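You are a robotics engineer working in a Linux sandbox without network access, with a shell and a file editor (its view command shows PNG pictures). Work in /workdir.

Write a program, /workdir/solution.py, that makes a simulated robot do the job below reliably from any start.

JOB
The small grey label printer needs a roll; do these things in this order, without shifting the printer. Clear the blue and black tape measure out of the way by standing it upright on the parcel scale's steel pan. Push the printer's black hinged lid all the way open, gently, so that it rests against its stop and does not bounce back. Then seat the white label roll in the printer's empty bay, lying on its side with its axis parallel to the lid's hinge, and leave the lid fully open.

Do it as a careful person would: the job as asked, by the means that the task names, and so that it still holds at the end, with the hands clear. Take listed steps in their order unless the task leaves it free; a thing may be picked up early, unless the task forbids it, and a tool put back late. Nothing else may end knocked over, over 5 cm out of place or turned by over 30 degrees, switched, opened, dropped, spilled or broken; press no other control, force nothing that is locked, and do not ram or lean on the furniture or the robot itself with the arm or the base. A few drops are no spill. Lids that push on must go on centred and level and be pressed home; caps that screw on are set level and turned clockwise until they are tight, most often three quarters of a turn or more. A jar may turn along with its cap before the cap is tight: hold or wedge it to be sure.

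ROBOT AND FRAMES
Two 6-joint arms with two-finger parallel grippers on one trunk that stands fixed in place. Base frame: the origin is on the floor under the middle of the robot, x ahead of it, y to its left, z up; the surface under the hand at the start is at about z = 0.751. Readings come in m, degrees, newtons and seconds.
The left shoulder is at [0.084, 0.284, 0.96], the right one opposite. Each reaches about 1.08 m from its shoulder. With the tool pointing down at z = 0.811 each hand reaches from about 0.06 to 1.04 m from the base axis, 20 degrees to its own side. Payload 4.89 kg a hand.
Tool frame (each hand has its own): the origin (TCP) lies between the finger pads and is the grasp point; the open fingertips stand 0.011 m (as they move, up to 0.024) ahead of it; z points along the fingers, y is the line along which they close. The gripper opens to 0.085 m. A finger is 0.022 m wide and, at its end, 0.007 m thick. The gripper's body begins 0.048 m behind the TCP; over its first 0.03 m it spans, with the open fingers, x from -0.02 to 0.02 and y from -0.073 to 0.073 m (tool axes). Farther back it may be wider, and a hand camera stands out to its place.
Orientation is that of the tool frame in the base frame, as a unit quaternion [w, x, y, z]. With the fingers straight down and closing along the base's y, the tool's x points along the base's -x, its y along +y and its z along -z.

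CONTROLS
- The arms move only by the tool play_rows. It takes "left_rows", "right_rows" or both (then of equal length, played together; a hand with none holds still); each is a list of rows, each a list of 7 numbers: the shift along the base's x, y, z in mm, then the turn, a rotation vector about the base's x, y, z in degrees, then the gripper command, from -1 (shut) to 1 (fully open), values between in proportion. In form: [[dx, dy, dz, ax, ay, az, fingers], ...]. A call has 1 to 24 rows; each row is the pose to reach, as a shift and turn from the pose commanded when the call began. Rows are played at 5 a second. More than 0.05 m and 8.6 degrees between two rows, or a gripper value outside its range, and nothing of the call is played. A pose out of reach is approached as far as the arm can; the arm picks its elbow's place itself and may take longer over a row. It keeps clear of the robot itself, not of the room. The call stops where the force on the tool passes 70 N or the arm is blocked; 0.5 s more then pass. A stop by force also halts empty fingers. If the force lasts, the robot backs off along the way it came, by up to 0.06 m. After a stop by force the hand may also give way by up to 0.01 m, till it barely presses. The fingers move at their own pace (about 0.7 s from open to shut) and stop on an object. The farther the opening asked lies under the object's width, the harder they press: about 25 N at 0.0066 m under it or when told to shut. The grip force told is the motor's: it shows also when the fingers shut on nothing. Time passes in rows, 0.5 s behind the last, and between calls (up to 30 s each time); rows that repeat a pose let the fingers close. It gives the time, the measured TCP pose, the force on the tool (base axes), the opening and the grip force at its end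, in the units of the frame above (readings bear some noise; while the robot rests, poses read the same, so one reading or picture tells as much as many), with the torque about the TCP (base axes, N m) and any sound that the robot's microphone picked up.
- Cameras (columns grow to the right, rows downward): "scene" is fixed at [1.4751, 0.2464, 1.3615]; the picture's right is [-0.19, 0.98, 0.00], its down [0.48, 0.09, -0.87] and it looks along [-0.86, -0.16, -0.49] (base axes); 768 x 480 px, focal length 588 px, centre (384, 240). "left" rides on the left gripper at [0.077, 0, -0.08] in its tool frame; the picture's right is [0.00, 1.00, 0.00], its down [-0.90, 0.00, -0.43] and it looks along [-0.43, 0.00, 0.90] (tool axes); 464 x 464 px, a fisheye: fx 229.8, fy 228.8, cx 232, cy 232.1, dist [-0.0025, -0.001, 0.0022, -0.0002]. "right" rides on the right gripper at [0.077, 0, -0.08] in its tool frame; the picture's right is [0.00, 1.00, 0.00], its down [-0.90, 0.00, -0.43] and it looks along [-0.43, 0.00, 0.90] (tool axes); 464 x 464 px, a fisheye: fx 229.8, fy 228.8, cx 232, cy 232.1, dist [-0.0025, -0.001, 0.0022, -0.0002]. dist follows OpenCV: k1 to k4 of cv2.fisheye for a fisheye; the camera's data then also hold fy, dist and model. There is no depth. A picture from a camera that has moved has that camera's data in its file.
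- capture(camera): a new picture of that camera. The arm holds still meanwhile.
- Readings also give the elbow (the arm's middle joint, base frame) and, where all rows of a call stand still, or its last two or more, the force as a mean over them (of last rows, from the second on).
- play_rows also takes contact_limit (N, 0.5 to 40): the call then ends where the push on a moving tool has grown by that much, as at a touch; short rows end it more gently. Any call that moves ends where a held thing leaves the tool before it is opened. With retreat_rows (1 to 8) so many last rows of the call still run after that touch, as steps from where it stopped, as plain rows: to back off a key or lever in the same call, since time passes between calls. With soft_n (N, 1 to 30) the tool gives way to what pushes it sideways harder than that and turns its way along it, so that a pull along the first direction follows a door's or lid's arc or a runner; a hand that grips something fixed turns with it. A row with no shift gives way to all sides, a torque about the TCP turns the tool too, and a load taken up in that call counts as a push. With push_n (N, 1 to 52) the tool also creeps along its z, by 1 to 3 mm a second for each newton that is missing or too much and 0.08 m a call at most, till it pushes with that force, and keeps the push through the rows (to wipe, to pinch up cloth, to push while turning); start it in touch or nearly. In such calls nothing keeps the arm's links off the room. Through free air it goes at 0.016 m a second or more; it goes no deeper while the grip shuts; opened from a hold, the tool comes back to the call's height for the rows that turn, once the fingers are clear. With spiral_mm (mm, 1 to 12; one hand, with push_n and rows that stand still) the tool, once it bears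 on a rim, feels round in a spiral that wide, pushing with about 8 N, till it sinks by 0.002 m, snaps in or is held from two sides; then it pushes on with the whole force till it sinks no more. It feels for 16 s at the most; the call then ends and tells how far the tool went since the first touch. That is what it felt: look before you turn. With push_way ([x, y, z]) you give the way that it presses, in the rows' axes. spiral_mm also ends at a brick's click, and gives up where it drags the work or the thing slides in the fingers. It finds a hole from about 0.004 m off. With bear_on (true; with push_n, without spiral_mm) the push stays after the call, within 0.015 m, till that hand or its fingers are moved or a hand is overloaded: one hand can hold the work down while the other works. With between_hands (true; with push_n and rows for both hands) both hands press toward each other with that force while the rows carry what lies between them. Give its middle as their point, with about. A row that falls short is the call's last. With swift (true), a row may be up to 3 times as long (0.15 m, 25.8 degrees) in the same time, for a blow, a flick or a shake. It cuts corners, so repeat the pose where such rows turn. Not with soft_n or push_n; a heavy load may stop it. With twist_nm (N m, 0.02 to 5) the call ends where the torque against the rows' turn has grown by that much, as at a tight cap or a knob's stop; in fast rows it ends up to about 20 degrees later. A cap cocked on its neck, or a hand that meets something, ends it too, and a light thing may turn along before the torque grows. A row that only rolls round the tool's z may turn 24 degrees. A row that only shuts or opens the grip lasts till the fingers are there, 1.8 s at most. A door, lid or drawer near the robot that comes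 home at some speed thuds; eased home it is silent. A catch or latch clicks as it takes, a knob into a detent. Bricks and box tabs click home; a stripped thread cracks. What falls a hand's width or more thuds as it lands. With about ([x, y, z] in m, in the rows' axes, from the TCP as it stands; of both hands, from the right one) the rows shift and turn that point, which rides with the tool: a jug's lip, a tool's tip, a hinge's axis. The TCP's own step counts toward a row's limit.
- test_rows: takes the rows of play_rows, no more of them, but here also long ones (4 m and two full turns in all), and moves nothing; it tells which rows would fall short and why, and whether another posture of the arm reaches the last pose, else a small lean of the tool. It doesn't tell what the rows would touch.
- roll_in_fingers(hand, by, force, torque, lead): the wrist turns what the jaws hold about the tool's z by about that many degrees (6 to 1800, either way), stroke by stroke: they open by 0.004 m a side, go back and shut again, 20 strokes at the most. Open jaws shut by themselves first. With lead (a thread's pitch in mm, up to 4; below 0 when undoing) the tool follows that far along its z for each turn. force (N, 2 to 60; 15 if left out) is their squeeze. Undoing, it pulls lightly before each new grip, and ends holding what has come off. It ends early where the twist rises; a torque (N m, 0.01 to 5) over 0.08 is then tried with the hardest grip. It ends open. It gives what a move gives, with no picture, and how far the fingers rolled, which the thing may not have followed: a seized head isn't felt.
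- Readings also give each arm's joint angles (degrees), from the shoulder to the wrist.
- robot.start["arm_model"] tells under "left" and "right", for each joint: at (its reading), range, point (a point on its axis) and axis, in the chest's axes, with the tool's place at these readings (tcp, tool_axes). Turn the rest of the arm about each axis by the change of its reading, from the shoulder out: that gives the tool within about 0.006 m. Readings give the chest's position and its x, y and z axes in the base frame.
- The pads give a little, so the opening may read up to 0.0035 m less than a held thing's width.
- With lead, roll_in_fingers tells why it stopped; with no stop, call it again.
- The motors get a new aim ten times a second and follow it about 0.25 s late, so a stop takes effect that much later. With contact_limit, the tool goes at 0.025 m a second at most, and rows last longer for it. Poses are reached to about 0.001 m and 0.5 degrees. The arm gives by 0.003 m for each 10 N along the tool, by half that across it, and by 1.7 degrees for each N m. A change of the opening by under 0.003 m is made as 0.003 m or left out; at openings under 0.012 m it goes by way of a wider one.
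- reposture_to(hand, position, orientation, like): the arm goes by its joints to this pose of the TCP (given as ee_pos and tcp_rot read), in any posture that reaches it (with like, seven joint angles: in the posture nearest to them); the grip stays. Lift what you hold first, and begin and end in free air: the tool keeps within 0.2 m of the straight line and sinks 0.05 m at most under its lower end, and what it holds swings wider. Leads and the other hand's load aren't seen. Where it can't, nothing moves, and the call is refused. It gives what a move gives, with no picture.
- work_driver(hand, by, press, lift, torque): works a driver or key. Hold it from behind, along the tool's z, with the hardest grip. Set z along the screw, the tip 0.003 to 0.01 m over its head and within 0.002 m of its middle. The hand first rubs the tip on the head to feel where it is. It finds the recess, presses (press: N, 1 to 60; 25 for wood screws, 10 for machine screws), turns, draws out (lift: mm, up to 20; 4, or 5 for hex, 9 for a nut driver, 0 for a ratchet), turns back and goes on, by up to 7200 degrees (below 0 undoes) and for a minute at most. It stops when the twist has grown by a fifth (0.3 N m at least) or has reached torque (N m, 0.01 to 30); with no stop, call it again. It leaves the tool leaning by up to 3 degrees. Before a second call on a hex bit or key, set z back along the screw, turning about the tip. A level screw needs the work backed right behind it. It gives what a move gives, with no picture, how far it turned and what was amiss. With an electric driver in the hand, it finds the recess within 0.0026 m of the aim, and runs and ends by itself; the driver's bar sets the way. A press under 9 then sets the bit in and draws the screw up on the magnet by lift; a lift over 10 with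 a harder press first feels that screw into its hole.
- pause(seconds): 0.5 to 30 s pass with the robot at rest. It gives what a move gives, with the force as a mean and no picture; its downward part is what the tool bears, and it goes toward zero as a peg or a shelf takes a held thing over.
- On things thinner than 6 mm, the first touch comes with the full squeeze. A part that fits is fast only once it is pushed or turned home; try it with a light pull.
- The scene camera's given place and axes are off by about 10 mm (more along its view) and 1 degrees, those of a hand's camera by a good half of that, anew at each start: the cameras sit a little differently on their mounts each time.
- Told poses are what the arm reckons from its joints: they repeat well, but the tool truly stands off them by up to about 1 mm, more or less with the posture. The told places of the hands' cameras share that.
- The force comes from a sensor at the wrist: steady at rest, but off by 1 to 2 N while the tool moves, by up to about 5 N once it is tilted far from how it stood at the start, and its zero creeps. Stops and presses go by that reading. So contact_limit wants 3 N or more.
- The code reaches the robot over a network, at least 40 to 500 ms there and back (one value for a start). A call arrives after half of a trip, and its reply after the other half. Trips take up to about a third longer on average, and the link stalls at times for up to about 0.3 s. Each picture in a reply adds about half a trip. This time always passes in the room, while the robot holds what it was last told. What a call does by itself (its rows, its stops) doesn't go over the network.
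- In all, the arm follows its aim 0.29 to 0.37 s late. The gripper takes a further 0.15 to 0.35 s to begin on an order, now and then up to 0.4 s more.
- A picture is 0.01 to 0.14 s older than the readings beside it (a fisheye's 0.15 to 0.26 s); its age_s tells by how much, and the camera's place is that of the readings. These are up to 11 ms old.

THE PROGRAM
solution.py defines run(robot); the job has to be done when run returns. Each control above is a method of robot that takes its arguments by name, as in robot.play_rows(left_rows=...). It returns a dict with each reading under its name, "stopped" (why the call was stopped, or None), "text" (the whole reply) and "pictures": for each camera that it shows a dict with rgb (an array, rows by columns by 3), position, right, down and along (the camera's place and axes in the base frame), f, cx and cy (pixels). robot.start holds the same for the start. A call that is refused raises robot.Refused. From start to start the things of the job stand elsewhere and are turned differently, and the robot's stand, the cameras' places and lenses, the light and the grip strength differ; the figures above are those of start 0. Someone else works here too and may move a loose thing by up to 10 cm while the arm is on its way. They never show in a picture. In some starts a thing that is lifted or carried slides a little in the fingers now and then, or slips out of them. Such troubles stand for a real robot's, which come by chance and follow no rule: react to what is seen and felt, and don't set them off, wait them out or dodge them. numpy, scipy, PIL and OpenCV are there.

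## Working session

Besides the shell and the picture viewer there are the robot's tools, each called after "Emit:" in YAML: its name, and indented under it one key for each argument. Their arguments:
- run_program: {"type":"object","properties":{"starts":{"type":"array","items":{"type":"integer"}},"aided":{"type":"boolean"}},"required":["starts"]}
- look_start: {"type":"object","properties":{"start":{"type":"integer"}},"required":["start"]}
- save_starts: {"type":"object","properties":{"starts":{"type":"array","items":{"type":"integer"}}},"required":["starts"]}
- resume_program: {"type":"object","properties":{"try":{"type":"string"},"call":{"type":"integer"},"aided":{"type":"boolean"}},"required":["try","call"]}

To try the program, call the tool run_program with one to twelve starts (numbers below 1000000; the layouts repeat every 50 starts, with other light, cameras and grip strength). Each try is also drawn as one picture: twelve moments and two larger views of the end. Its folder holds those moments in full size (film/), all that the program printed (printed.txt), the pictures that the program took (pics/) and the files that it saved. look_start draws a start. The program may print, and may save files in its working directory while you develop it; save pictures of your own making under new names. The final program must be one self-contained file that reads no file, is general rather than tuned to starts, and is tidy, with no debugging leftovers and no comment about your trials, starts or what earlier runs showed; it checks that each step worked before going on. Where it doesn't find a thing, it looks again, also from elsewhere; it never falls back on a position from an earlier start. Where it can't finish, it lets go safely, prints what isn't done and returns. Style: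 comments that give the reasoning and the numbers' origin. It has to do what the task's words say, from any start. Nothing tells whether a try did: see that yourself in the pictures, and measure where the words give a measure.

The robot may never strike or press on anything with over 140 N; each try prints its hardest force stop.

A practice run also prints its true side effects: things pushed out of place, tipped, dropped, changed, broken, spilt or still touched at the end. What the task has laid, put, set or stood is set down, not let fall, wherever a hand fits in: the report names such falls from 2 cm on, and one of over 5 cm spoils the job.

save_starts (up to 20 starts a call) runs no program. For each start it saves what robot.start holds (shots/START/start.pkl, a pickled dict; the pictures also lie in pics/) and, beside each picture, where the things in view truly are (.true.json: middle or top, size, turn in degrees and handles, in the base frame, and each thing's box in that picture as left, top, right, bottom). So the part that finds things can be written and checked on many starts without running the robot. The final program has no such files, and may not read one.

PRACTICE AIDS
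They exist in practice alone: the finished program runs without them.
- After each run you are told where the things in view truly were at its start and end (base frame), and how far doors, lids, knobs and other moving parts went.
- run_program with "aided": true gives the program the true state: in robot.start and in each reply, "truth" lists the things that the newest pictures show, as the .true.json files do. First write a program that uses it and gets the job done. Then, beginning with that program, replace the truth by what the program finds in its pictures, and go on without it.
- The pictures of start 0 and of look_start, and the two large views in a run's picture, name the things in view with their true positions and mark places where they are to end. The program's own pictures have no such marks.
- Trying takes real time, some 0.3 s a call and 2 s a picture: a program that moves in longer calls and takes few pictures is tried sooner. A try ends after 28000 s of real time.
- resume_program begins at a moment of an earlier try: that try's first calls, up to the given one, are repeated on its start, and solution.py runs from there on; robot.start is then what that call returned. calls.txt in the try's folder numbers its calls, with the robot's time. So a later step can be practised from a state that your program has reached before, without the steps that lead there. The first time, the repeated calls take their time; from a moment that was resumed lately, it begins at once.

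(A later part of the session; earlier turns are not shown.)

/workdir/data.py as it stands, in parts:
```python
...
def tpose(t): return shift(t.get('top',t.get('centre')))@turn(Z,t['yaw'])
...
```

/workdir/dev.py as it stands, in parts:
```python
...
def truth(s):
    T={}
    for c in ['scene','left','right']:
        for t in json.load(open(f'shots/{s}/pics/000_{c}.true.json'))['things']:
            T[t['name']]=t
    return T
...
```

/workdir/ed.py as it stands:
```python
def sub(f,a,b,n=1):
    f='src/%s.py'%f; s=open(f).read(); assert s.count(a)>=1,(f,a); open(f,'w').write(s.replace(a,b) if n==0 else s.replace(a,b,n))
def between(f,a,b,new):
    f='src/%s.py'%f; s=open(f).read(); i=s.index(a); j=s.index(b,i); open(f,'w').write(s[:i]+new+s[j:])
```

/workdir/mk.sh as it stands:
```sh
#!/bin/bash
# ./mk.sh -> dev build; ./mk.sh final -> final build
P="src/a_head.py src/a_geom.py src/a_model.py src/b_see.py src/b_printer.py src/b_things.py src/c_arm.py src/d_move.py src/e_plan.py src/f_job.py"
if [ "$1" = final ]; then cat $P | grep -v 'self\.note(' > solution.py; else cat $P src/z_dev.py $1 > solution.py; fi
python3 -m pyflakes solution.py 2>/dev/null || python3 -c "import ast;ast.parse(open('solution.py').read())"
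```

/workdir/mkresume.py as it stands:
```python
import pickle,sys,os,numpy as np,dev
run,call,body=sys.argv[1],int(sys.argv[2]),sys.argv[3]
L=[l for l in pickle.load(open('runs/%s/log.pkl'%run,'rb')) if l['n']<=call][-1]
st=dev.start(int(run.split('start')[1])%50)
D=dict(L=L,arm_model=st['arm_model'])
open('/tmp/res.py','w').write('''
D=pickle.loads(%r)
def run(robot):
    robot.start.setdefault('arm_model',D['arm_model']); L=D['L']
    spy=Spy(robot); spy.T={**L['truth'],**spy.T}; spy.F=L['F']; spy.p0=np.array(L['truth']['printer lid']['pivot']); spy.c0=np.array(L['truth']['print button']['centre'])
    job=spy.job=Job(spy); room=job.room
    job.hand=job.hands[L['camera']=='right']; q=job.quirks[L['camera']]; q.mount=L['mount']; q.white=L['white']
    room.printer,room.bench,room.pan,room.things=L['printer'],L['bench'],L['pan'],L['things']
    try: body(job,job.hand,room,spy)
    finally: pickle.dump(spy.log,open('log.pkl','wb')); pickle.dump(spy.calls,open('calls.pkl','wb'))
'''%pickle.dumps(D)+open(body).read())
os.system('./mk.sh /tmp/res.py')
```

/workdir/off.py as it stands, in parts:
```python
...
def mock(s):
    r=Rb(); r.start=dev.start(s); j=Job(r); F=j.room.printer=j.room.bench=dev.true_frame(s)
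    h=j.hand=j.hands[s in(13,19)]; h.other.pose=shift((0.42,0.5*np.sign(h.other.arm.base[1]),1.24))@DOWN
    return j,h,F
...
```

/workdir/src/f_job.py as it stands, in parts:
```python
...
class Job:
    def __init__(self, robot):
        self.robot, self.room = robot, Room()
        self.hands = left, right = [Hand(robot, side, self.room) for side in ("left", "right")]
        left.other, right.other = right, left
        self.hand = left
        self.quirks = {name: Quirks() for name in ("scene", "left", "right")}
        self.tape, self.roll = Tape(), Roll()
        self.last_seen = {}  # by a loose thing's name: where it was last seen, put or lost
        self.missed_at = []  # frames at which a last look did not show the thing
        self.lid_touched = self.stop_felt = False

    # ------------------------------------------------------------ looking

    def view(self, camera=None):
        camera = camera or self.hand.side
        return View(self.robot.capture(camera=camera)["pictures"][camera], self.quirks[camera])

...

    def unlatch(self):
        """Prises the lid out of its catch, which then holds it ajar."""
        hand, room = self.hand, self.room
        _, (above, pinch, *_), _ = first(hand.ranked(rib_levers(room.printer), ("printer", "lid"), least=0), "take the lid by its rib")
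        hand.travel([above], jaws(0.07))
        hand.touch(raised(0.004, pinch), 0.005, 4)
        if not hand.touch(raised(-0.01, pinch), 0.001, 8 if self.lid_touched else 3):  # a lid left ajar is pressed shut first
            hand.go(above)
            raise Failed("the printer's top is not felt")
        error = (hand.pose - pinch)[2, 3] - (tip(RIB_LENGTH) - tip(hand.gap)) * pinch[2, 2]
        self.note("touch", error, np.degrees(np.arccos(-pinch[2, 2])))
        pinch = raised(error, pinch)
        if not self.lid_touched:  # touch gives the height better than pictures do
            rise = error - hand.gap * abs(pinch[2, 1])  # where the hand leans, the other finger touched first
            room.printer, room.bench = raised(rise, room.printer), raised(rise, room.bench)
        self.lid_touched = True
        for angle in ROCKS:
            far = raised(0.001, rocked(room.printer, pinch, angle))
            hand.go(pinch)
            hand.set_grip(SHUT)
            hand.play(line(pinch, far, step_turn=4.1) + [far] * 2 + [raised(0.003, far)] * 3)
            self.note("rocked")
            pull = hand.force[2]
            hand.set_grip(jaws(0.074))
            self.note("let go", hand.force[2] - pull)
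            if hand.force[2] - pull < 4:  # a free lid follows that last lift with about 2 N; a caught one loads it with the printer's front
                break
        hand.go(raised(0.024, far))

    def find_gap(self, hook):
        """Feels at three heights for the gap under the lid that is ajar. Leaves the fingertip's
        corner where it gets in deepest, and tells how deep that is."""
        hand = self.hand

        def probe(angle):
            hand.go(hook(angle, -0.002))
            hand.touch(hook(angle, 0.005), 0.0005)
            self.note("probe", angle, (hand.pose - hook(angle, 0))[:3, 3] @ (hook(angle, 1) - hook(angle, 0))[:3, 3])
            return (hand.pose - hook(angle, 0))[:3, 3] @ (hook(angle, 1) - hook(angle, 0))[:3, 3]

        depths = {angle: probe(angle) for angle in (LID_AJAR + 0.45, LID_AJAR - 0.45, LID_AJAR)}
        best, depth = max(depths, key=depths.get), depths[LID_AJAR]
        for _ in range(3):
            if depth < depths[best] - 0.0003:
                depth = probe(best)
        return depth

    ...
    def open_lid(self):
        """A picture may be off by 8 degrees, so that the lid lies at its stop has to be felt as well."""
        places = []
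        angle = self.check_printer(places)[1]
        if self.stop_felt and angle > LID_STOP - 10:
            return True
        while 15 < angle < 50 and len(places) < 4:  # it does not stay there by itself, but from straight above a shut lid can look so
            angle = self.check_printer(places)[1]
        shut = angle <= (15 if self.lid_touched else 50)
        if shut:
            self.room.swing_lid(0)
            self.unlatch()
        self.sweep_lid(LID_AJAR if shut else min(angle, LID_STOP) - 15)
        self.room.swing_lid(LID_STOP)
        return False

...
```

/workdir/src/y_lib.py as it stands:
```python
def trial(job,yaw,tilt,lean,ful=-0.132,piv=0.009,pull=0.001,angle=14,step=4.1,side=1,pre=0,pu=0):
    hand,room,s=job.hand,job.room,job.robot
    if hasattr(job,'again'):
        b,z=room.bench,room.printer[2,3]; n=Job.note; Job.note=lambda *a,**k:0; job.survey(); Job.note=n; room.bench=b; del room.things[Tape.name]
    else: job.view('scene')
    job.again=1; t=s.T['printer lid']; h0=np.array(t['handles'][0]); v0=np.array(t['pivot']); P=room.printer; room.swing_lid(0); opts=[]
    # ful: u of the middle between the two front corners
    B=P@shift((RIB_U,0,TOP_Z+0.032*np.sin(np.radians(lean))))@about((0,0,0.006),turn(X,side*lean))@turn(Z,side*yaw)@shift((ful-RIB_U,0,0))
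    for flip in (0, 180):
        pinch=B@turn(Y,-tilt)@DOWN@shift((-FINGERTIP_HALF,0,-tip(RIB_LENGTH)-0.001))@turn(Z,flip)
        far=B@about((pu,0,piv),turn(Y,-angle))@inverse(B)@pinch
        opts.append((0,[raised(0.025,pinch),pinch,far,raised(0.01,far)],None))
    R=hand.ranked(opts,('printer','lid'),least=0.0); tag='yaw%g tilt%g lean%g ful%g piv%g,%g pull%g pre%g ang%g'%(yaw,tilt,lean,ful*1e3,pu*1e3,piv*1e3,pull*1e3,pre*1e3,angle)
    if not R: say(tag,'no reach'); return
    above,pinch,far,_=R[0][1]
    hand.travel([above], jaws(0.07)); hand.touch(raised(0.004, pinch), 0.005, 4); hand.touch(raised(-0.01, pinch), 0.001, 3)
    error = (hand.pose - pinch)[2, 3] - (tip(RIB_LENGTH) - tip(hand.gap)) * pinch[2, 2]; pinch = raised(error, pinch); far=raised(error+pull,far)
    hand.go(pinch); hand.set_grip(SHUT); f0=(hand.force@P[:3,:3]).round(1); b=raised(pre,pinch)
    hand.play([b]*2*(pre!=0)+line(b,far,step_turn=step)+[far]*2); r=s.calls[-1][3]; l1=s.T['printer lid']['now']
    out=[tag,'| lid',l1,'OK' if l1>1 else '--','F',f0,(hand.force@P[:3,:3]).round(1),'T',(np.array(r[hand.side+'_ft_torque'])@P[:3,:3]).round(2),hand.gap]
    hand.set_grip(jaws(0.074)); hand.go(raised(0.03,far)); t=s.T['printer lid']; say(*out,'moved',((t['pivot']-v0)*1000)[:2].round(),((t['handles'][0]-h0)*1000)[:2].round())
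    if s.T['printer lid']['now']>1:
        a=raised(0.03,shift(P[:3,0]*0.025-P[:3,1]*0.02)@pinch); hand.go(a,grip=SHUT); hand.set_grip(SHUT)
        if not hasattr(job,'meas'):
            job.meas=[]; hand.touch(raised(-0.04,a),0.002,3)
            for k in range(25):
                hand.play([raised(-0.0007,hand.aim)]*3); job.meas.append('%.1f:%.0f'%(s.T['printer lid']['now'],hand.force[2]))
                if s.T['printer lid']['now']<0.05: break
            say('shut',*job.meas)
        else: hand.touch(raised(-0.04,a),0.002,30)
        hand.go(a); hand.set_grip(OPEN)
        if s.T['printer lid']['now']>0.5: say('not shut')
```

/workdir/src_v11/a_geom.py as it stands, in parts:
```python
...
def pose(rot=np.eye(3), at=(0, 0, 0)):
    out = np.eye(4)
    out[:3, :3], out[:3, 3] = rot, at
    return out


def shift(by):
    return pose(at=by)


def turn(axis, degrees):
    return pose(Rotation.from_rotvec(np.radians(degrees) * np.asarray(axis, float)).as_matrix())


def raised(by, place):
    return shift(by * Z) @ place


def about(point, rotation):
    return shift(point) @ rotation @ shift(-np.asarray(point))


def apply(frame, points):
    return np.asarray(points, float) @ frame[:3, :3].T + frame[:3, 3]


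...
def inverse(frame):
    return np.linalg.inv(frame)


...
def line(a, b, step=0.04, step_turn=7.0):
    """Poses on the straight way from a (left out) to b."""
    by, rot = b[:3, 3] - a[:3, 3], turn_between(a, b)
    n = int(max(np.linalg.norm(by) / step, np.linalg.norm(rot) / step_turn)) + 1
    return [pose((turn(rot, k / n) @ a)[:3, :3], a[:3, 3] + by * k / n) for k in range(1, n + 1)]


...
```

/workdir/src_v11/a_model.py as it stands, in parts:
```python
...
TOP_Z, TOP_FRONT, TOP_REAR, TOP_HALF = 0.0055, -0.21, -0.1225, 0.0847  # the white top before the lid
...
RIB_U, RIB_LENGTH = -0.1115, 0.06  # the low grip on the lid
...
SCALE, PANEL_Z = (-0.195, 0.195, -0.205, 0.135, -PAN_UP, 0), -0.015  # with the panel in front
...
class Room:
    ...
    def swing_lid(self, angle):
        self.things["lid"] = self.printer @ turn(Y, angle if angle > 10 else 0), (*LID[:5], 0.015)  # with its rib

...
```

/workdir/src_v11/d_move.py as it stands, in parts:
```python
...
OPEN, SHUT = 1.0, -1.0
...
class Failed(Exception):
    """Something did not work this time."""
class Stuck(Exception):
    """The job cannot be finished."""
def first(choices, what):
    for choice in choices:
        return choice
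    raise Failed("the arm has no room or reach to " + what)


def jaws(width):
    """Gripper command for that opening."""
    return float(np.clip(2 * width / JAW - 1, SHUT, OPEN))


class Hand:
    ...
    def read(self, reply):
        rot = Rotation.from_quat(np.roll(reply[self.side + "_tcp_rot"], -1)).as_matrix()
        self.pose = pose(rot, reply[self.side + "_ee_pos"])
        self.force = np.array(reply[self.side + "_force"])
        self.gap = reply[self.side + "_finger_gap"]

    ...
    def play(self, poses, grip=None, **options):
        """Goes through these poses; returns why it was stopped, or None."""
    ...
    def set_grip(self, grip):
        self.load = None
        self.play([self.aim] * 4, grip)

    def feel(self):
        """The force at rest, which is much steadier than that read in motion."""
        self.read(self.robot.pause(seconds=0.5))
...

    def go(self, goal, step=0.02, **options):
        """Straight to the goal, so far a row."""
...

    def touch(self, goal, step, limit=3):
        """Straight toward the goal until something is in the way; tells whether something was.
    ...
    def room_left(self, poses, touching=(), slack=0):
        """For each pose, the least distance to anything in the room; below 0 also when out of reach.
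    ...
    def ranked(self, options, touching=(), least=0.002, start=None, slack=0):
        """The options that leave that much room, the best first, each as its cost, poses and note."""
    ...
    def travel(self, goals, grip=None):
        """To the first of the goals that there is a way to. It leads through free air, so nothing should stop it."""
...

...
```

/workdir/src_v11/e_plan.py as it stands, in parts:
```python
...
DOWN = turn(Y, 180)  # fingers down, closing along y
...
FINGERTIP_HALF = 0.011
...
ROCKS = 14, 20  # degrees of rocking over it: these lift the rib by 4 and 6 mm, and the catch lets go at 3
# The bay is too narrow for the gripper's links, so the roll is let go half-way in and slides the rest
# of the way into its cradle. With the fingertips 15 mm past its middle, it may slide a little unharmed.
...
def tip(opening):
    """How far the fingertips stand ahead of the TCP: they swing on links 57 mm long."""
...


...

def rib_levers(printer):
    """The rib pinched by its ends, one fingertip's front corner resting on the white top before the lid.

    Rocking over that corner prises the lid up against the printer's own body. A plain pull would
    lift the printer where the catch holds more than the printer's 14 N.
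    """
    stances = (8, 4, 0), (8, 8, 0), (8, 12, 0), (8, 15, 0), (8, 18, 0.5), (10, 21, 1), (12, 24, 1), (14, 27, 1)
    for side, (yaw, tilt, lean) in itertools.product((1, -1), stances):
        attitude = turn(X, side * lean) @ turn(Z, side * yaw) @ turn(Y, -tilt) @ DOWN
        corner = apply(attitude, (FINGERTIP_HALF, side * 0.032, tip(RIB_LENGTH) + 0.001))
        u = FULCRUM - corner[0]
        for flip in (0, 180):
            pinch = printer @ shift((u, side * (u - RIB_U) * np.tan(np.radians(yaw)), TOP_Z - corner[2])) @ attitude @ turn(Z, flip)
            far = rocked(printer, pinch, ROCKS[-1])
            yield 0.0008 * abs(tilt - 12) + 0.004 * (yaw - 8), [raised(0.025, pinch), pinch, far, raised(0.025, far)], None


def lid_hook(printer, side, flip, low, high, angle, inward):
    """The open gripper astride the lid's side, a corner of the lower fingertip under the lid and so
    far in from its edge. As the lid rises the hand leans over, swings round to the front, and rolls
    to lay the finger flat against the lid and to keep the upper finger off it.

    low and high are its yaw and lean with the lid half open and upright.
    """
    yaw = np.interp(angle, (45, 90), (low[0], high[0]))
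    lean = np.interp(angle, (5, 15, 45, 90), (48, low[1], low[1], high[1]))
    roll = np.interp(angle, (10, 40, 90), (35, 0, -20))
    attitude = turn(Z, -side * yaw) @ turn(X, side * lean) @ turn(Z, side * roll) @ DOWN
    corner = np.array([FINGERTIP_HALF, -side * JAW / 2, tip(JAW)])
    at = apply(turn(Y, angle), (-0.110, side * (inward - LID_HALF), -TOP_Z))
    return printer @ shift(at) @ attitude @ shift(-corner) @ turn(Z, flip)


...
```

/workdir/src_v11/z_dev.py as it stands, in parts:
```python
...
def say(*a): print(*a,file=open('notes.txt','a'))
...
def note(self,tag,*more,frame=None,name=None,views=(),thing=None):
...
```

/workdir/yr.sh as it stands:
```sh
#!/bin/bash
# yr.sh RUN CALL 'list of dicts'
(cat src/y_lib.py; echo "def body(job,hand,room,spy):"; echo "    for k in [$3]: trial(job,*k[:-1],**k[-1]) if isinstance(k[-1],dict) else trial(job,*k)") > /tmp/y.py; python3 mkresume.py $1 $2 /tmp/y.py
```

```bash
cd /workdir; cat > t102.py <<'E'
from t83 import *
def opts(P,yaw,tilt,lean,ful=-0.131,angle=14):
    for side in (1,-1):
        B=P@shift((RIB_U,0,TOP_Z+0.032*np.sin(np.radians(lean))))@about((0,0,0.006),turn(X,side*lean))@turn(Z,side*yaw)@shift((ful-RIB_U,0,0))
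        for flip in (0, 180):
            pinch=B@turn(Y,-tilt)@DOWN@shift((-FINGERTIP_HALF,0,-tip(RIB_LENGTH)-0.001))@turn(Z,flip)
            far=B@about((0,0,0.009),turn(Y,-angle))@inverse(B)@pinch
            yield 0,[raised(0.025,pinch),pinch,far,raised(0.025,far)],None
S=[(4,4,0),(4,8,0),(6,8,0),(4,8,1),(6,8,1),(4,12,1),(6,12,1),(4,8,2),(4,12,2),(6,12,2),(4,16,2),(4,12,3),(4,16,3)]
def one(s):
    j,h,F=mock(s); T=dev.truth(s); room=j.room
    room.pan=tpose(T['scale platter']); room.things['scale']=room.pan,SCALE; room.swing_lid(0)
    h.pose=h.aim=shift((0.5,0.2*np.sign(h.arm.base[1]),1.15))@DOWN
    c=[1000*max(h.room_left(p,('printer','lid')).min() for _,p,_ in opts(F,*k)) for k in S]
    R=h.ranked(rib_levers(F),('printer','lid'),least=0)[0][1]
    return c[1],'%2d'%s+''.join('%7.0f'%v for v in c)+'   now tilt %.0f room %.0f'%(np.degrees(np.arccos(-R[1][2,2])),1000*h.room_left(R,('printer','lid')).min())
print('  '+''.join('%7s'%('%g,%g,%g'%k) for k in S))
with Pool(2) as p:
    for c,l in sorted(p.imap(one,range(40))):
        if c<6: print(l)
E
python3 t102.py
```

```text
    4,4,0  4,8,0  6,8,0  4,8,1  6,8,1 4,12,1 6,12,1  4,8,2 4,12,2 6,12,2 4,16,2 4,12,3 4,16,3
 4    -31    -26    -25    -23    -22    -21    -20    -21    -18    -17    -14    -16    -11   now tilt 27 room 3
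34    -14    -11    -10     -8     -7     -4     -3     -5     -2     -1      1      0      3   now tilt 24 room 12
27     -6     -5     -5     -3     -2     -2     -1     -1     -0      1      1      2      4   now tilt 21 room 5
18     -7     -4     -3     -1     -0      2      3      2      4      6      7      7     10   now tilt 21 room 11
31     -3     -2     -1      1      1      1      2      3      3      5      3      6      6   now tilt 21 room 7
24     -2     -1     -1      1      2      1      3      4      4      5      4      7      7   now tilt 21 room 8
10     -3     -1     -0      2      2      5      6      4      8      9      9     10     12   now tilt 21 room 13
20     -2     -1      0      2      3      3      4      4      5      6      6      8      9   now tilt 21 room 11
14     -1     -1      1      2      3      2      3      4      5      6      5      7      7   now tilt 21 room 7
37     -2     -0      1      2      3      5      6      5      8      9     10     10     12   now tilt 21 room 12
 5     -2      1      1      3      4      6      7      6      9     10      9     11     12   now tilt 21 room 14
 7      1      2      3      4      6      5      6      7      7      9      7     10     10   now tilt 21 room 9
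30      1      3      4      6      7      9     11      9     12     13     11     15     14   now tilt 21 room 14
11      3      3      4      6      7      7      8      8      9     10      9     12     12   now tilt 21 room 12
16      3      4      5      7      8      9     10     10     11     13     11     14     14   now tilt 21 room 13
15      5      6      7      8      9      9     10     11     11     13     11     14     14   now tilt 21 room 12
23      5      6      7      8      9     10     12     11     14     15     12     16     15   now tilt 21 room 15
25      4      6      7      8      9     10     13     11     14     16     12     17     15   now tilt 21 room 15
```

```bash
cd /workdir; python3 - <<'E'
s=open('src/y_lib.py').read()
s=s.replace("piv=0.009,pull=0.001,angle=14,step=4.1,side=1,pre=0,pu=0","piv=0.009,pull=0.003,angle=14,step=4.1,side=1,pre=0.003,pu=0,ax=0,w=0.052")
s=s.replace("far=B@about((pu,0,piv),turn(Y,-angle))@inverse(B)@pinch","far=B@about((pu,side*0.032,piv),turn(apply(turn(Z,side*ax),Y),-angle))@inverse(B)@pinch")
s=s.replace("hand.set_grip(SHUT); f0=(hand.force@P[:3,:3]).round(1)","hand.set_grip(jaws(w)); f0=s.calls[-1][3][hand.side+'_finger_force']")
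s=s.replace("ang%g'%(","ang%g ax%g w%g'%(").replace("pre*1e3,angle)","pre*1e3,angle,ax,w)").replace("if not hasattr(job,'meas'):","if 0:")
open('src/y_lib.py','w').write(s)
E
./yr.sh 060_start2005 45 "(4,12,2,-0.130),(4,12,2,-0.128,dict(w=0.04)),(4,12,2,-0.132,dict(w=0.053)),(4,16,3,-0.129),(8,15,2,-0.129),(10,21,1,-0.1235,dict(ax=-10)),(10,21,1,-0.126,dict(ax=-10)),(10,21,1,-0.130),(14,27,1,-0.1213,dict(ax=-14)),(14,27,1,-0.123,dict(ax=-10)),(4,8,1,-0.131,dict(w=0)),(4,8,0,-0.131)"
```

```text
(no output)
```

Emit:
resume_program:
  try: "060_start2005"
  call: 45
  aided: true

```text
start 2005: the program ran to its end; ended at 720 s after 241 calls; force stops 0; side effects: printer lid was not taken as far as it goes; picture: runs/068_start2005/film.png
truly, at the start (base frame, m): tape measure middle [0.923, 0.067, 0.906], turned -97.0 degrees; scale platter top [0.804, -0.329, 0.81], turned -100.0 degrees; printer lid middle [0.921, 0.067, 0.867], turned to -0.0 degrees (shut 0.0, open 100.0); label roll middle [0.341, -0.079, 0.789], turned -104.0 degrees; bench lamp switch middle [0.579, 0.347, 1.142], turned to 8.0 degrees (shut -8.0, open 8.0); daylight lamp box middle [0.516, -0.429, 0.862], turned -97.0 degrees; tare button middle [0.632, -0.362, 0.797], slid to -0.0 (shut 0.0, open 0.003); print button middle [0.814, 0.125, 0.876], slid to -0.0 (shut 0.0, open 0.003); short carton flap middle [0.759, -0.514, 1.046], turned to 120.0 degrees (shut 0.0, open 120.0); cleaning rag middle [0.441, 0.246, 0.75], its own corners [[0.308, 0.308, 0.749], [0.309, 0.305, 0.751], [0.568, 0.309, 0.751], [0.569, 0.311, 0.75]], 52% lying open; printer switch middle [0.804, 0.036, 0.876], turned to -8.0 degrees (shut -8.0, open 8.0); scale switch middle [0.621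, -0.426, 0.797], turned to 8.0 degrees (shut -8.0, open 8.0)
truly, at the end (base frame, m): tape measure middle [0.759, -0.268, 0.843], turned 142.0 degrees; scale platter top [0.804, -0.329, 0.81], turned -100.0 degrees; printer lid middle [0.93, 0.072, 0.867], turned to -0.0 degrees (shut 0.0, open 100.0); label roll middle [0.341, -0.079, 0.789], turned -104.0 degrees; printer switch middle [0.814, 0.037, 0.876], turned to -8.0 degrees (shut -8.0, open 8.0); print button middle [0.821, 0.126, 0.876], slid to -0.0 (shut 0.0, open 0.003); label printer middle [0.848, 0.079, 0.812], turned -95.0 degrees; label printer plug middle [0.892, 0.31, 0.822], turned -7.0 degrees; long carton flap middle [0.581, -0.759, 1.051], turned to 120.0 degrees (shut 0.0, open 120.0); bench lamp switch middle [0.579, 0.347, 1.142], turned to 8.0 degrees (shut -8.0, open 8.0); short carton flap middle [0.759, -0.514, 1.046], turned to 120.0 degrees (shut 0.0, open 120.0); daylight lamp box middle [0.499, -0.563, 0.862], turned -92.0 degrees; daylight lamp box middle [0.516, -0.429, 0.862], turned -97.0 degrees; daylight lamp box middle [0.486, -0.697, 0.862], turned -101.0 degrees; parcel scale middle [0.775, -0.323, 0.781], turned -100.0 degrees; cleaning rag middle [0.441, 0.246, 0.75], its own corners [[0.308, 0.308, 0.749], [0.309, 0.305, 0.751], [0.568, 0.309, 0.751], [0.569, 0.311, 0.75]], 52% lying open
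truly, parts that move: printer lid turns from 0 (shut) to 100 (open) degrees: -0 at the start, -0 to 3.8 on the way, -0 at the end; bench lamp switch turns from -8 (shut) to 8 (open) degrees: 8 at the start, 8 to 8 on the way, 8 at the end; tare button slides from 0 (shut) to 3 (open) mm: -0 at the start, -0 to -0 on the way, -0 at the end; print button slides from 0 (shut) to 3 (open) mm: -0 at the start, -0 to -0 on the way, -0 at the end; short carton flap turns from 0 (shut) to 120 (open) degrees: 120 at the start, 120 to 120 on the way, 120 at the end; printer switch turns from -8 (shut) to 8 (open) degrees: -8 at the start, -8 to -8 on the way, -8 at the end; scale switch turns from -8 (shut) to 8 (open) degrees: 8 at the start, 8 to 8 on the way, 8 at the end; long carton flap turns from 0 (shut) to 120 (open) degrees: 120 at the start, 120 to 120 on the way, 120 at the end
```

```bash
cd /workdir; cat $(ls -d runs/* | tail -1)/notes.txt | grep -v 'stops so far' | cut -c1-220
```

```text
yaw4 tilt12 lean2 ful-130 piv0,9 pull3 pre3 ang14 ax0 w0.052 | lid 0.1 -- F 18.2 [-3.   0.6 -9.1] T [-0.06  0.02 -0.09] 0.0603 moved [0. 1.] [0. 0.]
yaw4 tilt12 lean2 ful-128 piv0,9 pull3 pre3 ang14 ax0 w0.04 | lid 0.6 -- F 21.5 [-1.9  0.2 -9.1] T [-0.1  -0.05  0.01] 0.0603 moved [0. 1.] [0. 1.]
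yaw4 tilt12 lean2 ful-132 piv0,9 pull3 pre3 ang14 ax0 w0.053 | lid 3.8 OK F 21.3 [-0.   4.1 -1. ] T [-0.14 -0.01 -0.08] 0.0603 moved [0. 2.] [0. 0.]
yaw4 tilt16 lean3 ful-129 piv0,9 pull3 pre3 ang14 ax0 w0.052 | lid 0.6 -- F 21.9 [-2.6  0.5 -8.5] T [-0.16  0.1  -0.06] 0.0603 moved [1. 2.] [1. 0.]
yaw8 tilt15 lean2 ful-129 piv0,9 pull3 pre3 ang14 ax0 w0.052 | lid 0.1 -- F 17.9 [-1.2  0.7 -9.2] T [-0.18  0.12 -0.03] 0.0603 moved [0. 0.] [0. 0.]
yaw10 tilt21 lean1 ful-123.5 piv0,9 pull3 pre3 ang14 ax-10 w0.052 | lid 0.4 -- F 21.6 [ -1.4  -0.1 -11.3] T [0.14 0.18 0.1 ] 0.0603 moved [2. 1.] [2. 0.]
yaw10 tilt21 lean1 ful-126 piv0,9 pull3 pre3 ang14 ax-10 w0.052 | lid 0.1 -- F 17.4 [ -1.2  -0.7 -11.3] T [0.04 0.19 0.15] 0.0603 moved [ 1. -1.] [1. 0.]
yaw10 tilt21 lean1 ful-130 piv0,9 pull3 pre3 ang14 ax0 w0.052 | lid 0.3 -- F 17.8 [-2.1  0.3 -9.9] T [-0.38  0.15 -0.07] 0.0603 moved [0. 1.] [0. 1.]
yaw14 tilt27 lean1 ful-121.3 piv0,9 pull3 pre3 ang14 ax-14 w0.052 | lid 0.1 -- F 21.5 [ -2.6  -0.7 -11.1] T [-0.07 -0.    0.09] 0.0601 moved [ 2. -1.] [2. 0.]
yaw14 tilt27 lean1 ful-123 piv0,9 pull3 pre3 ang14 ax-10 w0.052 | lid 0.2 -- F 21.5 [ -1.9   0.  -12. ] T [-0.03  0.03  0.08] 0.0601 moved [2. 0.] [3. 0.]
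yaw4 tilt8 lean1 ful-131 piv0,9 pull3 pre3 ang14 ax0 w0 | lid 3.0 OK F 21.6 [ 0.3  1.3 -0.4] T [-0.39 -0.13 -0.29] 0.0603 moved [1. 1.] [1. 0.]
yaw4 tilt8 lean0 ful-131 piv0,9 pull3 pre3 ang14 ax0 w0.052 no reach
```

```bash
cd /workdir; (cat src/y_lib.py; cat <<'E'
def body(job,hand,room,s):
    P=room.printer; job.view('scene')
    for yaw,lean in ((4,1),(0,2)):
        B=P@shift((RIB_U,0,TOP_Z+0.004))@turn(X,lean)@turn(Z,yaw)@turn(Y,-8)@DOWN@shift((0,0,-tip(RIB_LENGTH)))
        above,pinch=hand.ranked([(0,[raised(0.02,B@turn(Z,f)),B@turn(Z,f)],0) for f in (0,180)],('printer','lid'),least=0)[0][1]
        hand.travel([above],jaws(0.07)); hand.go(pinch); hand.set_grip(SHUT); f0=hand.feel(); z0=hand.pose[2,3]; out=[]
        for k in range(14):
            hand.play([raised(-0.001,hand.aim)]*3); out.append('%.1f:%.0f'%(1000*(hand.pose[2,3]-z0),(hand.force-f0)[2]))
        say(*out); hand.set_grip(jaws(0.07)); hand.go(above)
    for k in [(4,8,2,-0.132),(4,12,2,-0.134),(4,8,1,-0.136),(2,8,2,-0.133),(4,12,1,-0.133),(4,16,3,-0.132),(4,4,2,-0.133)]: trial(job,*k,w=0.045)
E
) > /tmp/y.py; python3 mkresume.py 060_start2005 45 /tmp/y.py
```

```text
(no output)
```

Emit:
resume_program:
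  try: "060_start2005"
  call: 45
  aided: true

```text
start 2005: the program ran to its end; ended at 600 s after 206 calls; force stops 0; side effects: printer lid was not taken as far as it goes; picture: runs/069_start2005/film.png
truly, at the start (base frame, m): tape measure middle [0.923, 0.067, 0.906], turned -97.0 degrees; scale platter top [0.804, -0.329, 0.81], turned -100.0 degrees; printer lid middle [0.921, 0.067, 0.867], turned to -0.0 degrees (shut 0.0, open 100.0); label roll middle [0.341, -0.079, 0.789], turned -104.0 degrees; bench lamp switch middle [0.579, 0.347, 1.142], turned to 8.0 degrees (shut -8.0, open 8.0); daylight lamp box middle [0.516, -0.429, 0.862], turned -97.0 degrees; tare button middle [0.632, -0.362, 0.797], slid to -0.0 (shut 0.0, open 0.003); print button middle [0.814, 0.125, 0.876], slid to -0.0 (shut 0.0, open 0.003); short carton flap middle [0.759, -0.514, 1.046], turned to 120.0 degrees (shut 0.0, open 120.0); cleaning rag middle [0.441, 0.246, 0.75], its own corners [[0.308, 0.308, 0.749], [0.309, 0.305, 0.751], [0.568, 0.309, 0.751], [0.569, 0.311, 0.75]], 52% lying open; printer switch middle [0.804, 0.036, 0.876], turned to -8.0 degrees (shut -8.0, open 8.0); scale switch middle [0.621, -0.426, 0.797], turned to 8.0 degrees (shut -8.0, open 8.0)
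truly, at the end (base frame, m): tape measure middle [0.759, -0.268, 0.843], turned 142.0 degrees; scale platter top [0.804, -0.329, 0.81], turned -100.0 degrees; printer lid middle [0.924, 0.078, 0.867], turned to -0.0 degrees (shut 0.0, open 100.0); label roll middle [0.341, -0.079, 0.789], turned -104.0 degrees; printer switch middle [0.809, 0.038, 0.876], turned to -8.0 degrees (shut -8.0, open 8.0); print button middle [0.813, 0.128, 0.876], slid to -0.0 (shut 0.0, open 0.003); label printer middle [0.842, 0.081, 0.812], turned -93.0 degrees; label printer plug middle [0.892, 0.31, 0.822], turned -7.0 degrees; long carton flap middle [0.581, -0.759, 1.051], turned to 120.0 degrees (shut 0.0, open 120.0); short carton flap middle [0.759, -0.514, 1.046], turned to 120.0 degrees (shut 0.0, open 120.0); daylight lamp box middle [0.499, -0.563, 0.862], turned -92.0 degrees; daylight lamp box middle [0.516, -0.429, 0.862], turned -97.0 degrees; parcel scale middle [0.775, -0.323, 0.781], turned -100.0 degrees; daylight lamp box middle [0.486, -0.697, 0.862], turned -101.0 degrees; long carton flap middle [1.056, -0.352, 0.996], turned to -0.2 degrees (shut 0.0, open 120.0)
truly, parts that move: printer lid turns from 0 (shut) to 100 (open) degrees: -0 at the start, -0 to 4.1 on the way, -0 at the end; bench lamp switch turns from -8 (shut) to 8 (open) degrees: 8 at the start, 8 to 8 on the way, 8 at the end; tare button slides from 0 (shut) to 3 (open) mm: -0 at the start, -0 to -0 on the way, -0 at the end; print button slides from 0 (shut) to 3 (open) mm: -0 at the start, -0 to -0 on the way, -0 at the end; short carton flap turns from 0 (shut) to 120 (open) degrees: 120 at the start, 120 to 120 on the way, 120 at the end; printer switch turns from -8 (shut) to 8 (open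) degrees: -8 at the start, -8 to -8 on the way, -8 at the end; scale switch turns from -8 (shut) to 8 (open) degrees: 8 at the start, 8 to 8 on the way, 8 at the end; long carton flap turns from 0 (shut) to 120 (open) degrees: 120 at the start, 120 to 120 on the way, 120 at the end
```

```bash
cd /workdir; cat $(ls -d runs/* | tail -1)/notes.txt | grep -v 'stops so far' | cut -c1-220
```

```text
0.0:2 -0.1:4 -0.2:6 -0.2:7 -0.3:10 -0.3:10 -0.3:12 -0.7:13 -1.2:14 -1.5:16 -1.6:17 -1.7:19 -1.8:21 -1.8:20
0.0:2 -0.1:4 -0.2:6 -0.2:8 -0.3:9 -0.4:10 -0.4:12 -0.5:14 -0.5:16 -0.9:18 -1.1:18 -1.1:18 -1.2:20 -1.2:22
yaw4 tilt8 lean2 ful-132 piv0,9 pull3 pre3 ang14 ax0 w0.045 | lid 3.3 OK F 21.8 [-1.   3.7  0. ] T [-0.09 -0.17 -0.01] 0.0603 moved [0. 2.] [0. 1.]
yaw4 tilt12 lean2 ful-134 piv0,9 pull3 pre3 ang14 ax0 w0.045 | lid 4.1 OK F 21.8 [ 2.7  1.3 -1.8] T [-0.35 -0.01 -0.08] 0.0601 moved [0. 2.] [0. 0.]
   #80 ['heard: click', "stopped in row 18 (left hand): the force on the tool changed by as much as was asked; the commanded pose now lies on the row's line, as far along as the tool got"]
yaw4 tilt8 lean1 ful-136 piv0,9 pull3 pre3 ang14 ax0 w0.045 | lid 0.0 -- F 4.8 [ 0.3 -4.7 -1.4] T [ 0.03 -0.01 -0.02] 0.0461 moved [2. 6.] [2. 4.]
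yaw2 tilt8 lean2 ful-133 piv0,9 pull3 pre3 ang14 ax0 w0.045 | lid 0.6 -- F 21.7 [-3.1  1.9 -6.8] T [-0.26  0.12 -0.18] 0.0601 moved [0. 0.] [0. 0.]
yaw4 tilt12 lean1 ful-133 piv0,9 pull3 pre3 ang14 ax0 w0.045 | lid 3.9 OK F 22.3 [ 2.5  2.1 -1.9] T [ 0.01 -0.07 -0.01] 0.0601 moved [0. 2.] [0. 1.]
   #149 ['heard: click']
yaw4 tilt16 lean3 ful-132 piv0,9 pull3 pre3 ang14 ax0 w0.045 | lid 3.8 OK F 22.4 [ 3.2 -2.1 -1.5] T [ 0.12 -0.17  0.07] 0.0603 moved [0. 1.] [1. 0.]
   #175 ['heard: click']
yaw4 tilt4 lean2 ful-133 piv0,9 pull3 pre3 ang14 ax0 w0.045 | lid 2.9 OK F 21.8 [0.9 2.  0. ] T [-0.35 -0.13 -0.31] 0.0603 moved [1. 2.] [2. 1.]
```

```bash
cd /workdir; cat runs/0[3-6]*/notes.txt | grep ' rocked ' | awk '{print $NF}' | sort | uniq -c; grep -n 'ROCKS\|FULCRUM\|rocked' src/[a-f]*.py; sed -n 1,75p src/a_geom.py; cat ed.py brief.py
```

```text
      1 0.0519
      7 0.06
     15 0.0603
     17 0.0604
     33 0.0605
      7 0.0607
     18 0.0608
     11 0.0609
src/e_plan.py:11:FULCRUM = RIB_U - 0.0175  # safely on the white top, with the finger still beside the rib
src/e_plan.py:12:ROCKS = 14, 20  # degrees of rocking over it: these lift the rib by 4 and 6 mm, and the catch lets go at 3
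src/e_plan.py:145:def rocked(printer, pinch, angle):
src/e_plan.py:146:    return printer @ about((FULCRUM, 0, TOP_Z + 0.009), turn(Y, -angle)) @ inverse(printer) @ pinch
src/e_plan.py:159:        u = FULCRUM - corner[0]
src/e_plan.py:162:            far = rocked(printer, pinch, ROCKS[-1])
src/f_job.py:271:        for angle in ROCKS:
src/f_job.py:272:            far = raised(0.001, rocked(room.printer, pinch, angle))
src/f_job.py:276:            self.note("rocked")
import contextlib
import functools
import itertools

import cv2
import numpy as np
from scipy import ndimage, optimize
from scipy.spatial.transform import Rotation

X, Y, Z = np.eye(3)


# ---------------------------------------------------------------- geometry

def unit(v):
    return v / np.maximum(np.linalg.norm(v, axis=-1, keepdims=True), 1e-12)


def pose(rot=np.eye(3), at=(0, 0, 0)):
    out = np.eye(4)
    out[:3, :3], out[:3, 3] = rot, at
    return out


def shift(by):
    return pose(at=by)


def turn(axis, degrees):
    return pose(Rotation.from_rotvec(np.radians(degrees) * np.asarray(axis, float)).as_matrix())


def raised(by, place):
    return shift(by * Z) @ place


def about(point, rotation):
    return shift(point) @ rotation @ shift(-np.asarray(point))


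def apply(frame, points):
    return np.asarray(points, float) @ frame[:3, :3].T + frame[:3, 3]


def placed(frames, points):
    """The points in each of many frames."""
    return points @ frames[:, :3, :3].transpose(0, 2, 1) + frames[:, None, :3, 3]


def inverse(frame):
    return np.linalg.inv(frame)


def apart(a, b):
    return np.linalg.norm(a[:3, 3] - b[:3, 3])


def turn_between(a, b):
    """Rotation vector (degrees, base axes) that takes pose a's attitude to pose b's."""
    return Rotation.from_matrix(b[:3, :3] @ a[:3, :3].T).as_rotvec(degrees=True)


def line(a, b, step=0.04, step_turn=7.0):
    """Poses on the straight way from a (left out) to b."""
    by, rot = b[:3, 3] - a[:3, 3], turn_between(a, b)
    n = int(max(np.linalg.norm(by) / step, np.linalg.norm(rot) / step_turn)) + 1
    return [pose((turn(rot, k / n) @ a)[:3, :3], a[:3, 3] + by * k / n) for k in range(1, n + 1)]


def box_gap(points, frame, box):
    """Distance of points from a box (x0, x1, y0, y1, z0, z1) in that frame; below 0 inside."""
    local = (points - frame[:3, 3]) @ frame[:3, :3]
    out = np.maximum(np.array(box[0::2]) - local, local - np.array(box[1::2]))
    return np.linalg.norm(np.maximum(out, 0), axis=-1) + np.minimum(out.max(-1), 0)

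def sub(f,a,b,n=1):
    f='src/%s.py'%f; s=open(f).read(); assert s.count(a)>=1,(f,a); open(f,'w').write(s.replace(a,b) if n==0 else s.replace(a,b,n))
def between(f,a,b,new):
    f='src/%s.py'%f; s=open(f).read(); i=s.index(a); j=s.index(b,i); open(f,'w').write(s[:i]+new+s[j:])
import sys,glob,re,numpy as np
def nums(s): return [float(x) for x in re.findall(r'-?\d+\.?\d*',s)]
for f in sorted(glob.glob('runs/%s*/notes.txt'%sys.argv[1]),key=lambda f:nums(f)):
    out=[]; extra=[]
    for l in open(f):
        w=l.split(); 
        if l.startswith('   #'):
            if 'held thing' in l: out.append(w[0]+'DROP')
            elif 'heard: click' not in l: extra.append(l.strip()[:160])
            continue
        tag=w[2]
        if tag=='TROUBLE': extra.append(w[0]+' '+l.split('TROUBLE')[1].split(' lid ')[0].strip())
        elif 'NONE' in l: out.append(w[0]+tag[:4]+'0')
        elif tag in('pan','found','near') and 'err' in l:
            e=nums(l.split('err')[1].split('tilt')[0]); 
            if np.hypot(*e[:2])>(10 if tag=='pan' else 3) or abs(e[3])>6: out.append('%s%s err%s'%(w[0],tag,np.round(e).astype(int).tolist()))
        elif tag=='down': out.append('down%.0f'%(1000*float(w[-1])))
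        elif tag=='touch': out.append('tilt%.0f'%float(w[-1]))
        elif tag=='let': out.append('ajar%s/%sN'%(w[5],w[-1]))
        elif tag=='probe': out.append('p%.1f'%(1000*float(w[-1])))
        elif tag=='SAG': out.append(w[0]+'SAG')
        elif tag=='entry': out.append('in%.1f'%(1000*nums(l.split('gap')[1])[1]))
        elif tag=='arc' and w[3]!='None': extra.append(l[:90])
        elif tag=='stop': out.append('stop'+w[-1])
        elif tag=='seat': out.append('seat%.0f'%(1000*float(w[-1])))
        elif tag=='bay': out.append('bay'+l.split('merit ')[1].split(']')[0].replace('  ',' ')+']')
        elif tag=='end': out.append('END %s %s'%(w[1],re.sub(r'[ .]+',' ',l.split('lid')[1].split('F')[0]) if 'lid' in l else ''))
    print(f.split('/')[1][9:],*out[:24]); 
    for e in extra[:8]: print('     ',e)
```

```bash
cd /workdir; cat > e_tmp.py <<'E'
from ed import *
between('e_plan','FULCRUM = ','# The bay is too narrow','')
between('e_plan','def rocked(','def lid_hook(','''def rib_levers(printer):
    """The rib pinched by its ends, the fingertips' front corners resting on the white top before the lid.

    Rocking over them prises the lid up against the printer's own body: 14 degrees lift the rib by
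    4 mm, and the catch lets go at 3. A plain pull would lift the printer where the catch holds more
    than the printer's 14 N. The squarer the stance, the better the pads hold. Where the lamp post
    forces a wide yaw, one corner lies over the lid, and the hand rocks over the other alone.
    """
    stances = (4, 4, 0), (4, 8, 0), (4, 8, 1), (4, 12, 1), (4, 12, 2), (4, 16, 3), (12, 24, 1), (14, 27, 1)
    for side, flip, (yaw, tilt, lean) in itertools.product((1, -1), (0, 180), stances):
        ahead = 0.022 - 0.0009 * yaw  # safely on the white top, with both pads still beside the rib
        rib = printer @ shift((RIB_U, 0, TOP_Z + 0.032 * np.radians(lean))) @ about(0.006 * Z, turn(X, side * lean))
        fulcrum = rib @ turn(Z, side * yaw) @ shift(-ahead * X)
        rock = about((0, side * 0.032, 0.009), turn(Y if yaw < 10 else apply(turn(Z, -side * yaw), Y), -14))
        tool = turn(Y, -tilt) @ DOWN @ shift((-FINGERTIP_HALF, 0, -tip(RIB_LENGTH) - 0.001)) @ turn(Z, flip)
        pinch, rocked = fulcrum @ tool, fulcrum @ rock @ tool
        yield 0.004 * yaw + 0.001 * abs(tilt - 8) + 0.008 * lean, [raised(0.025, pinch), pinch, rocked, raised(0.028, rocked)], None


''')
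between('f_job','    def unlatch(','    def find_gap(','''    def prise(self, pinch, rocked):
        """Tells whether the catch has let go. Where the pads slip on the rib, they take it again with a
        longer lever, and the hand pulls with most of the printer's weight meanwhile (3 mm make 10 N)."""
        hand = self.hand
        for ahead, pull in (0, 0.001), (0.002, 0.003), (0.0035, 0.003):
            begin, end = shift(-ahead * self.room.printer[:3, 0]) @ (pinch, rocked)
            hand.go(begin)
            hand.set_grip(jaws(RIB_LENGTH - 0.0045))  # so little that one pad alone on the rib does not shove the printer
            self.note("light")
            if hand.gap < RIB_LENGTH - 0.0015:
                hand.set_grip(jaws(0.074))
                break
            hand.set_grip(jaws(RIB_LENGTH - 0.014))
            way = [begin, begin, *line(begin, end, step_turn=4.1), end, end]
            hand.play([raised(pull, place) for place in way] + [raised(0.004, end)] * 3)
            self.note("rocked", self.robot.calls[-1][3][hand.side + "_finger_force"])
            load = hand.force[2]
            hand.set_grip(jaws(0.074))
            self.note("let go", hand.force[2] - load)
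            if hand.force[2] - load < 4:  # a free lid follows that last lift with about 2 N; a caught one loads it with the printer's front
                return True
        return False

    def unlatch(self):
        """Prises the lid out of its catch, which then holds it ajar."""
        hand, room = self.hand, self.room
        _, (above, pinch, rocked, away), _ = first(hand.ranked(rib_levers(room.printer), ("printer", "lid"), least=0), "take the lid's rib")
        hand.travel([above], jaws(0.07))
        hand.touch(raised(0.004, pinch), 0.005, 4)
        if not hand.touch(raised(-0.01, pinch), 0.001, 8 if self.lid_touched else 3):  # a lid left ajar is pressed down first
            hand.go(above)
            raise Failed("the printer's top is not felt")
        error = (hand.pose - pinch)[2, 3] - (tip(RIB_LENGTH) - tip(hand.gap)) * pinch[2, 2]
        self.note("touch", error, np.degrees(np.arccos(-pinch[2, 2])))
        if not self.lid_touched:  # touch gives the height better than pictures do
            room.printer, room.bench = raised(error, room.printer), raised(error, room.bench)
        self.lid_touched = True
        self.times_caught += not self.prise(raised(error, pinch), raised(error, rocked))
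        hand.go(raised(error, away))

''')
sub('f_job','''        self.lid_touched = self.stop_felt = False
''','''        self.lid_touched = self.stop_felt = False
        self.times_caught = 0  # how often the lid's catch has held
''')
sub('f_job','''        if shut:
            self.room.swing_lid(0)
''','''        if shut:
            if self.times_caught > 2:  # more tries would walk the printer out of its place
                raise Stuck("the lid's catch holds harder than the fingers grip")
            self.room.swing_lid(0)
''')
E
python3 e_tmp.py; ./mk.sh; cat > t103.py <<'E'
from t83 import *
def one(s):
    j,h,F=mock(s); T=dev.truth(s); room=j.room
    room.pan=tpose(T['scale platter']); room.things['scale']=room.pan,SCALE; room.swing_lid(0)
    h.pose=h.aim=shift((0.5,0.2*np.sign(h.arm.base[1]),1.15))@DOWN
    R=h.ranked(rib_levers(F),('printer','lid'),least=0)[0][1]; p=inverse(F)@R[1]
    return '%d:y%.0f t%.0f l%.0f r%.0f'%(s,abs(np.degrees(p[0,1])),np.degrees(np.arccos(-p[2,2])),abs(np.degrees(p[2,1])),1000*h.room_left(R,('printer','lid')).min())
with Pool(2) as p: print(*p.imap(one,range(40)),sep=' | ')
E
python3 t103.py
```

```text
0:y4 t8 l0 r10 | 1:y4 t8 l0 r17 | 2:y4 t8 l0 r8 | 3:y4 t8 l0 r12 | 4:y14 t27 l1 r3 | 5:y4 t12 l1 r6 | 6:y4 t8 l0 r14 | 7:y4 t8 l1 r4 | 8:y4 t8 l0 r8 | 9:y4 t8 l0 r17 | 10:y4 t12 l1 r5 | 11:y4 t8 l0 r3 | 12:y4 t8 l0 r16 | 13:y4 t8 l0 r41 | 14:y4 t8 l1 r2 | 15:y4 t8 l0 r6 | 16:y4 t8 l0 r4 | 17:y4 t8 l0 r12 | 18:y4 t16 l3 r10 | 19:y4 t8 l0 r35 | 20:y4 t12 l2 r5 | 21:y4 t8 l0 r18 | 22:y4 t8 l0 r18 | 23:y4 t8 l0 r6 | 24:y4 t8 l1 r1 | 25:y4 t8 l0 r6 | 26:y4 t8 l0 r17 | 27:y4 t16 l3 r4 | 28:y4 t8 l0 r9 | 29:y4 t8 l0 r11 | 30:y4 t12 l1 r9 | 31:y4 t12 l2 r3 | 32:y4 t8 l0 r14 | 33:y4 t8 l0 r15 | 34:y4 t16 l3 r3 | 35:y4 t8 l0 r12 | 36:y4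 t8 l0 r14 | 37:y4 t12 l1 r5 | 38:y4 t8 l0 r14 | 39:y4 t8 l0 r20
```

```bash
cd /workdir; cat > e_tmp.py <<'E'
from ed import *
sub('e_plan','(4, 8, 1), (4, 12, 1), (4, 12, 2)','(4, 8, 1), (4, 12, 1), (4, 8, 2), (4, 12, 2)')
sub('e_plan','0.004 * yaw + 0.001 * abs(tilt - 8) + 0.008 * lean','0.004 * yaw + 0.0007 * abs(tilt - 8) + 0.004 * lean ** 1.5')
E
python3 e_tmp.py; ./mk.sh; python3 t103.py; awk 'length>140' src/[a-f]*.py
```

```text
0:y4 t8 l1 r13 | 1:y4 t4 l0 r21 | 2:y4 t8 l1 r11 | 3:y4 t8 l0 r12 | 4:y14 t27 l1 r3 | 5:y4 t12 l1 r6 | 6:y4 t8 l0 r14 | 7:y4 t8 l2 r7 | 8:y4 t8 l1 r10 | 9:y4 t4 l0 r21 | 10:y4 t12 l2 r8 | 11:y4 t8 l1 r6 | 12:y4 t4 l0 r20 | 13:y4 t8 l0 r41 | 14:y4 t8 l2 r4 | 15:y4 t8 l1 r8 | 16:y4 t12 l1 r9 | 17:y4 t8 l1 r15 | 18:y4 t16 l3 r10 | 19:y4 t8 l0 r35 | 20:y4 t8 l2 r4 | 21:y4 t4 l0 r23 | 22:y4 t4 l0 r22 | 23:y4 t12 l1 r11 | 24:y4 t8 l2 r4 | 25:y4 t12 l1 r11 | 26:y4 t4 l0 r22 | 27:y4 t16 l3 r4 | 28:y4 t8 l1 r11 | 29:y4 t8 l1 r15 | 30:y4 t12 l1 r9 | 31:y4 t8 l2 r3 | 32:y4 t4 l0 r17 | 33:y4 t4 l0 r18 | 34:y4 t16 l3 r3 | 35:y4 t8 l1 r16 | 36:y4 t8 l0 r14 | 37:y4 t12 l1 r5 | 38:y4 t8 l0 r14 | 39:y4 t8 l0 r20
```

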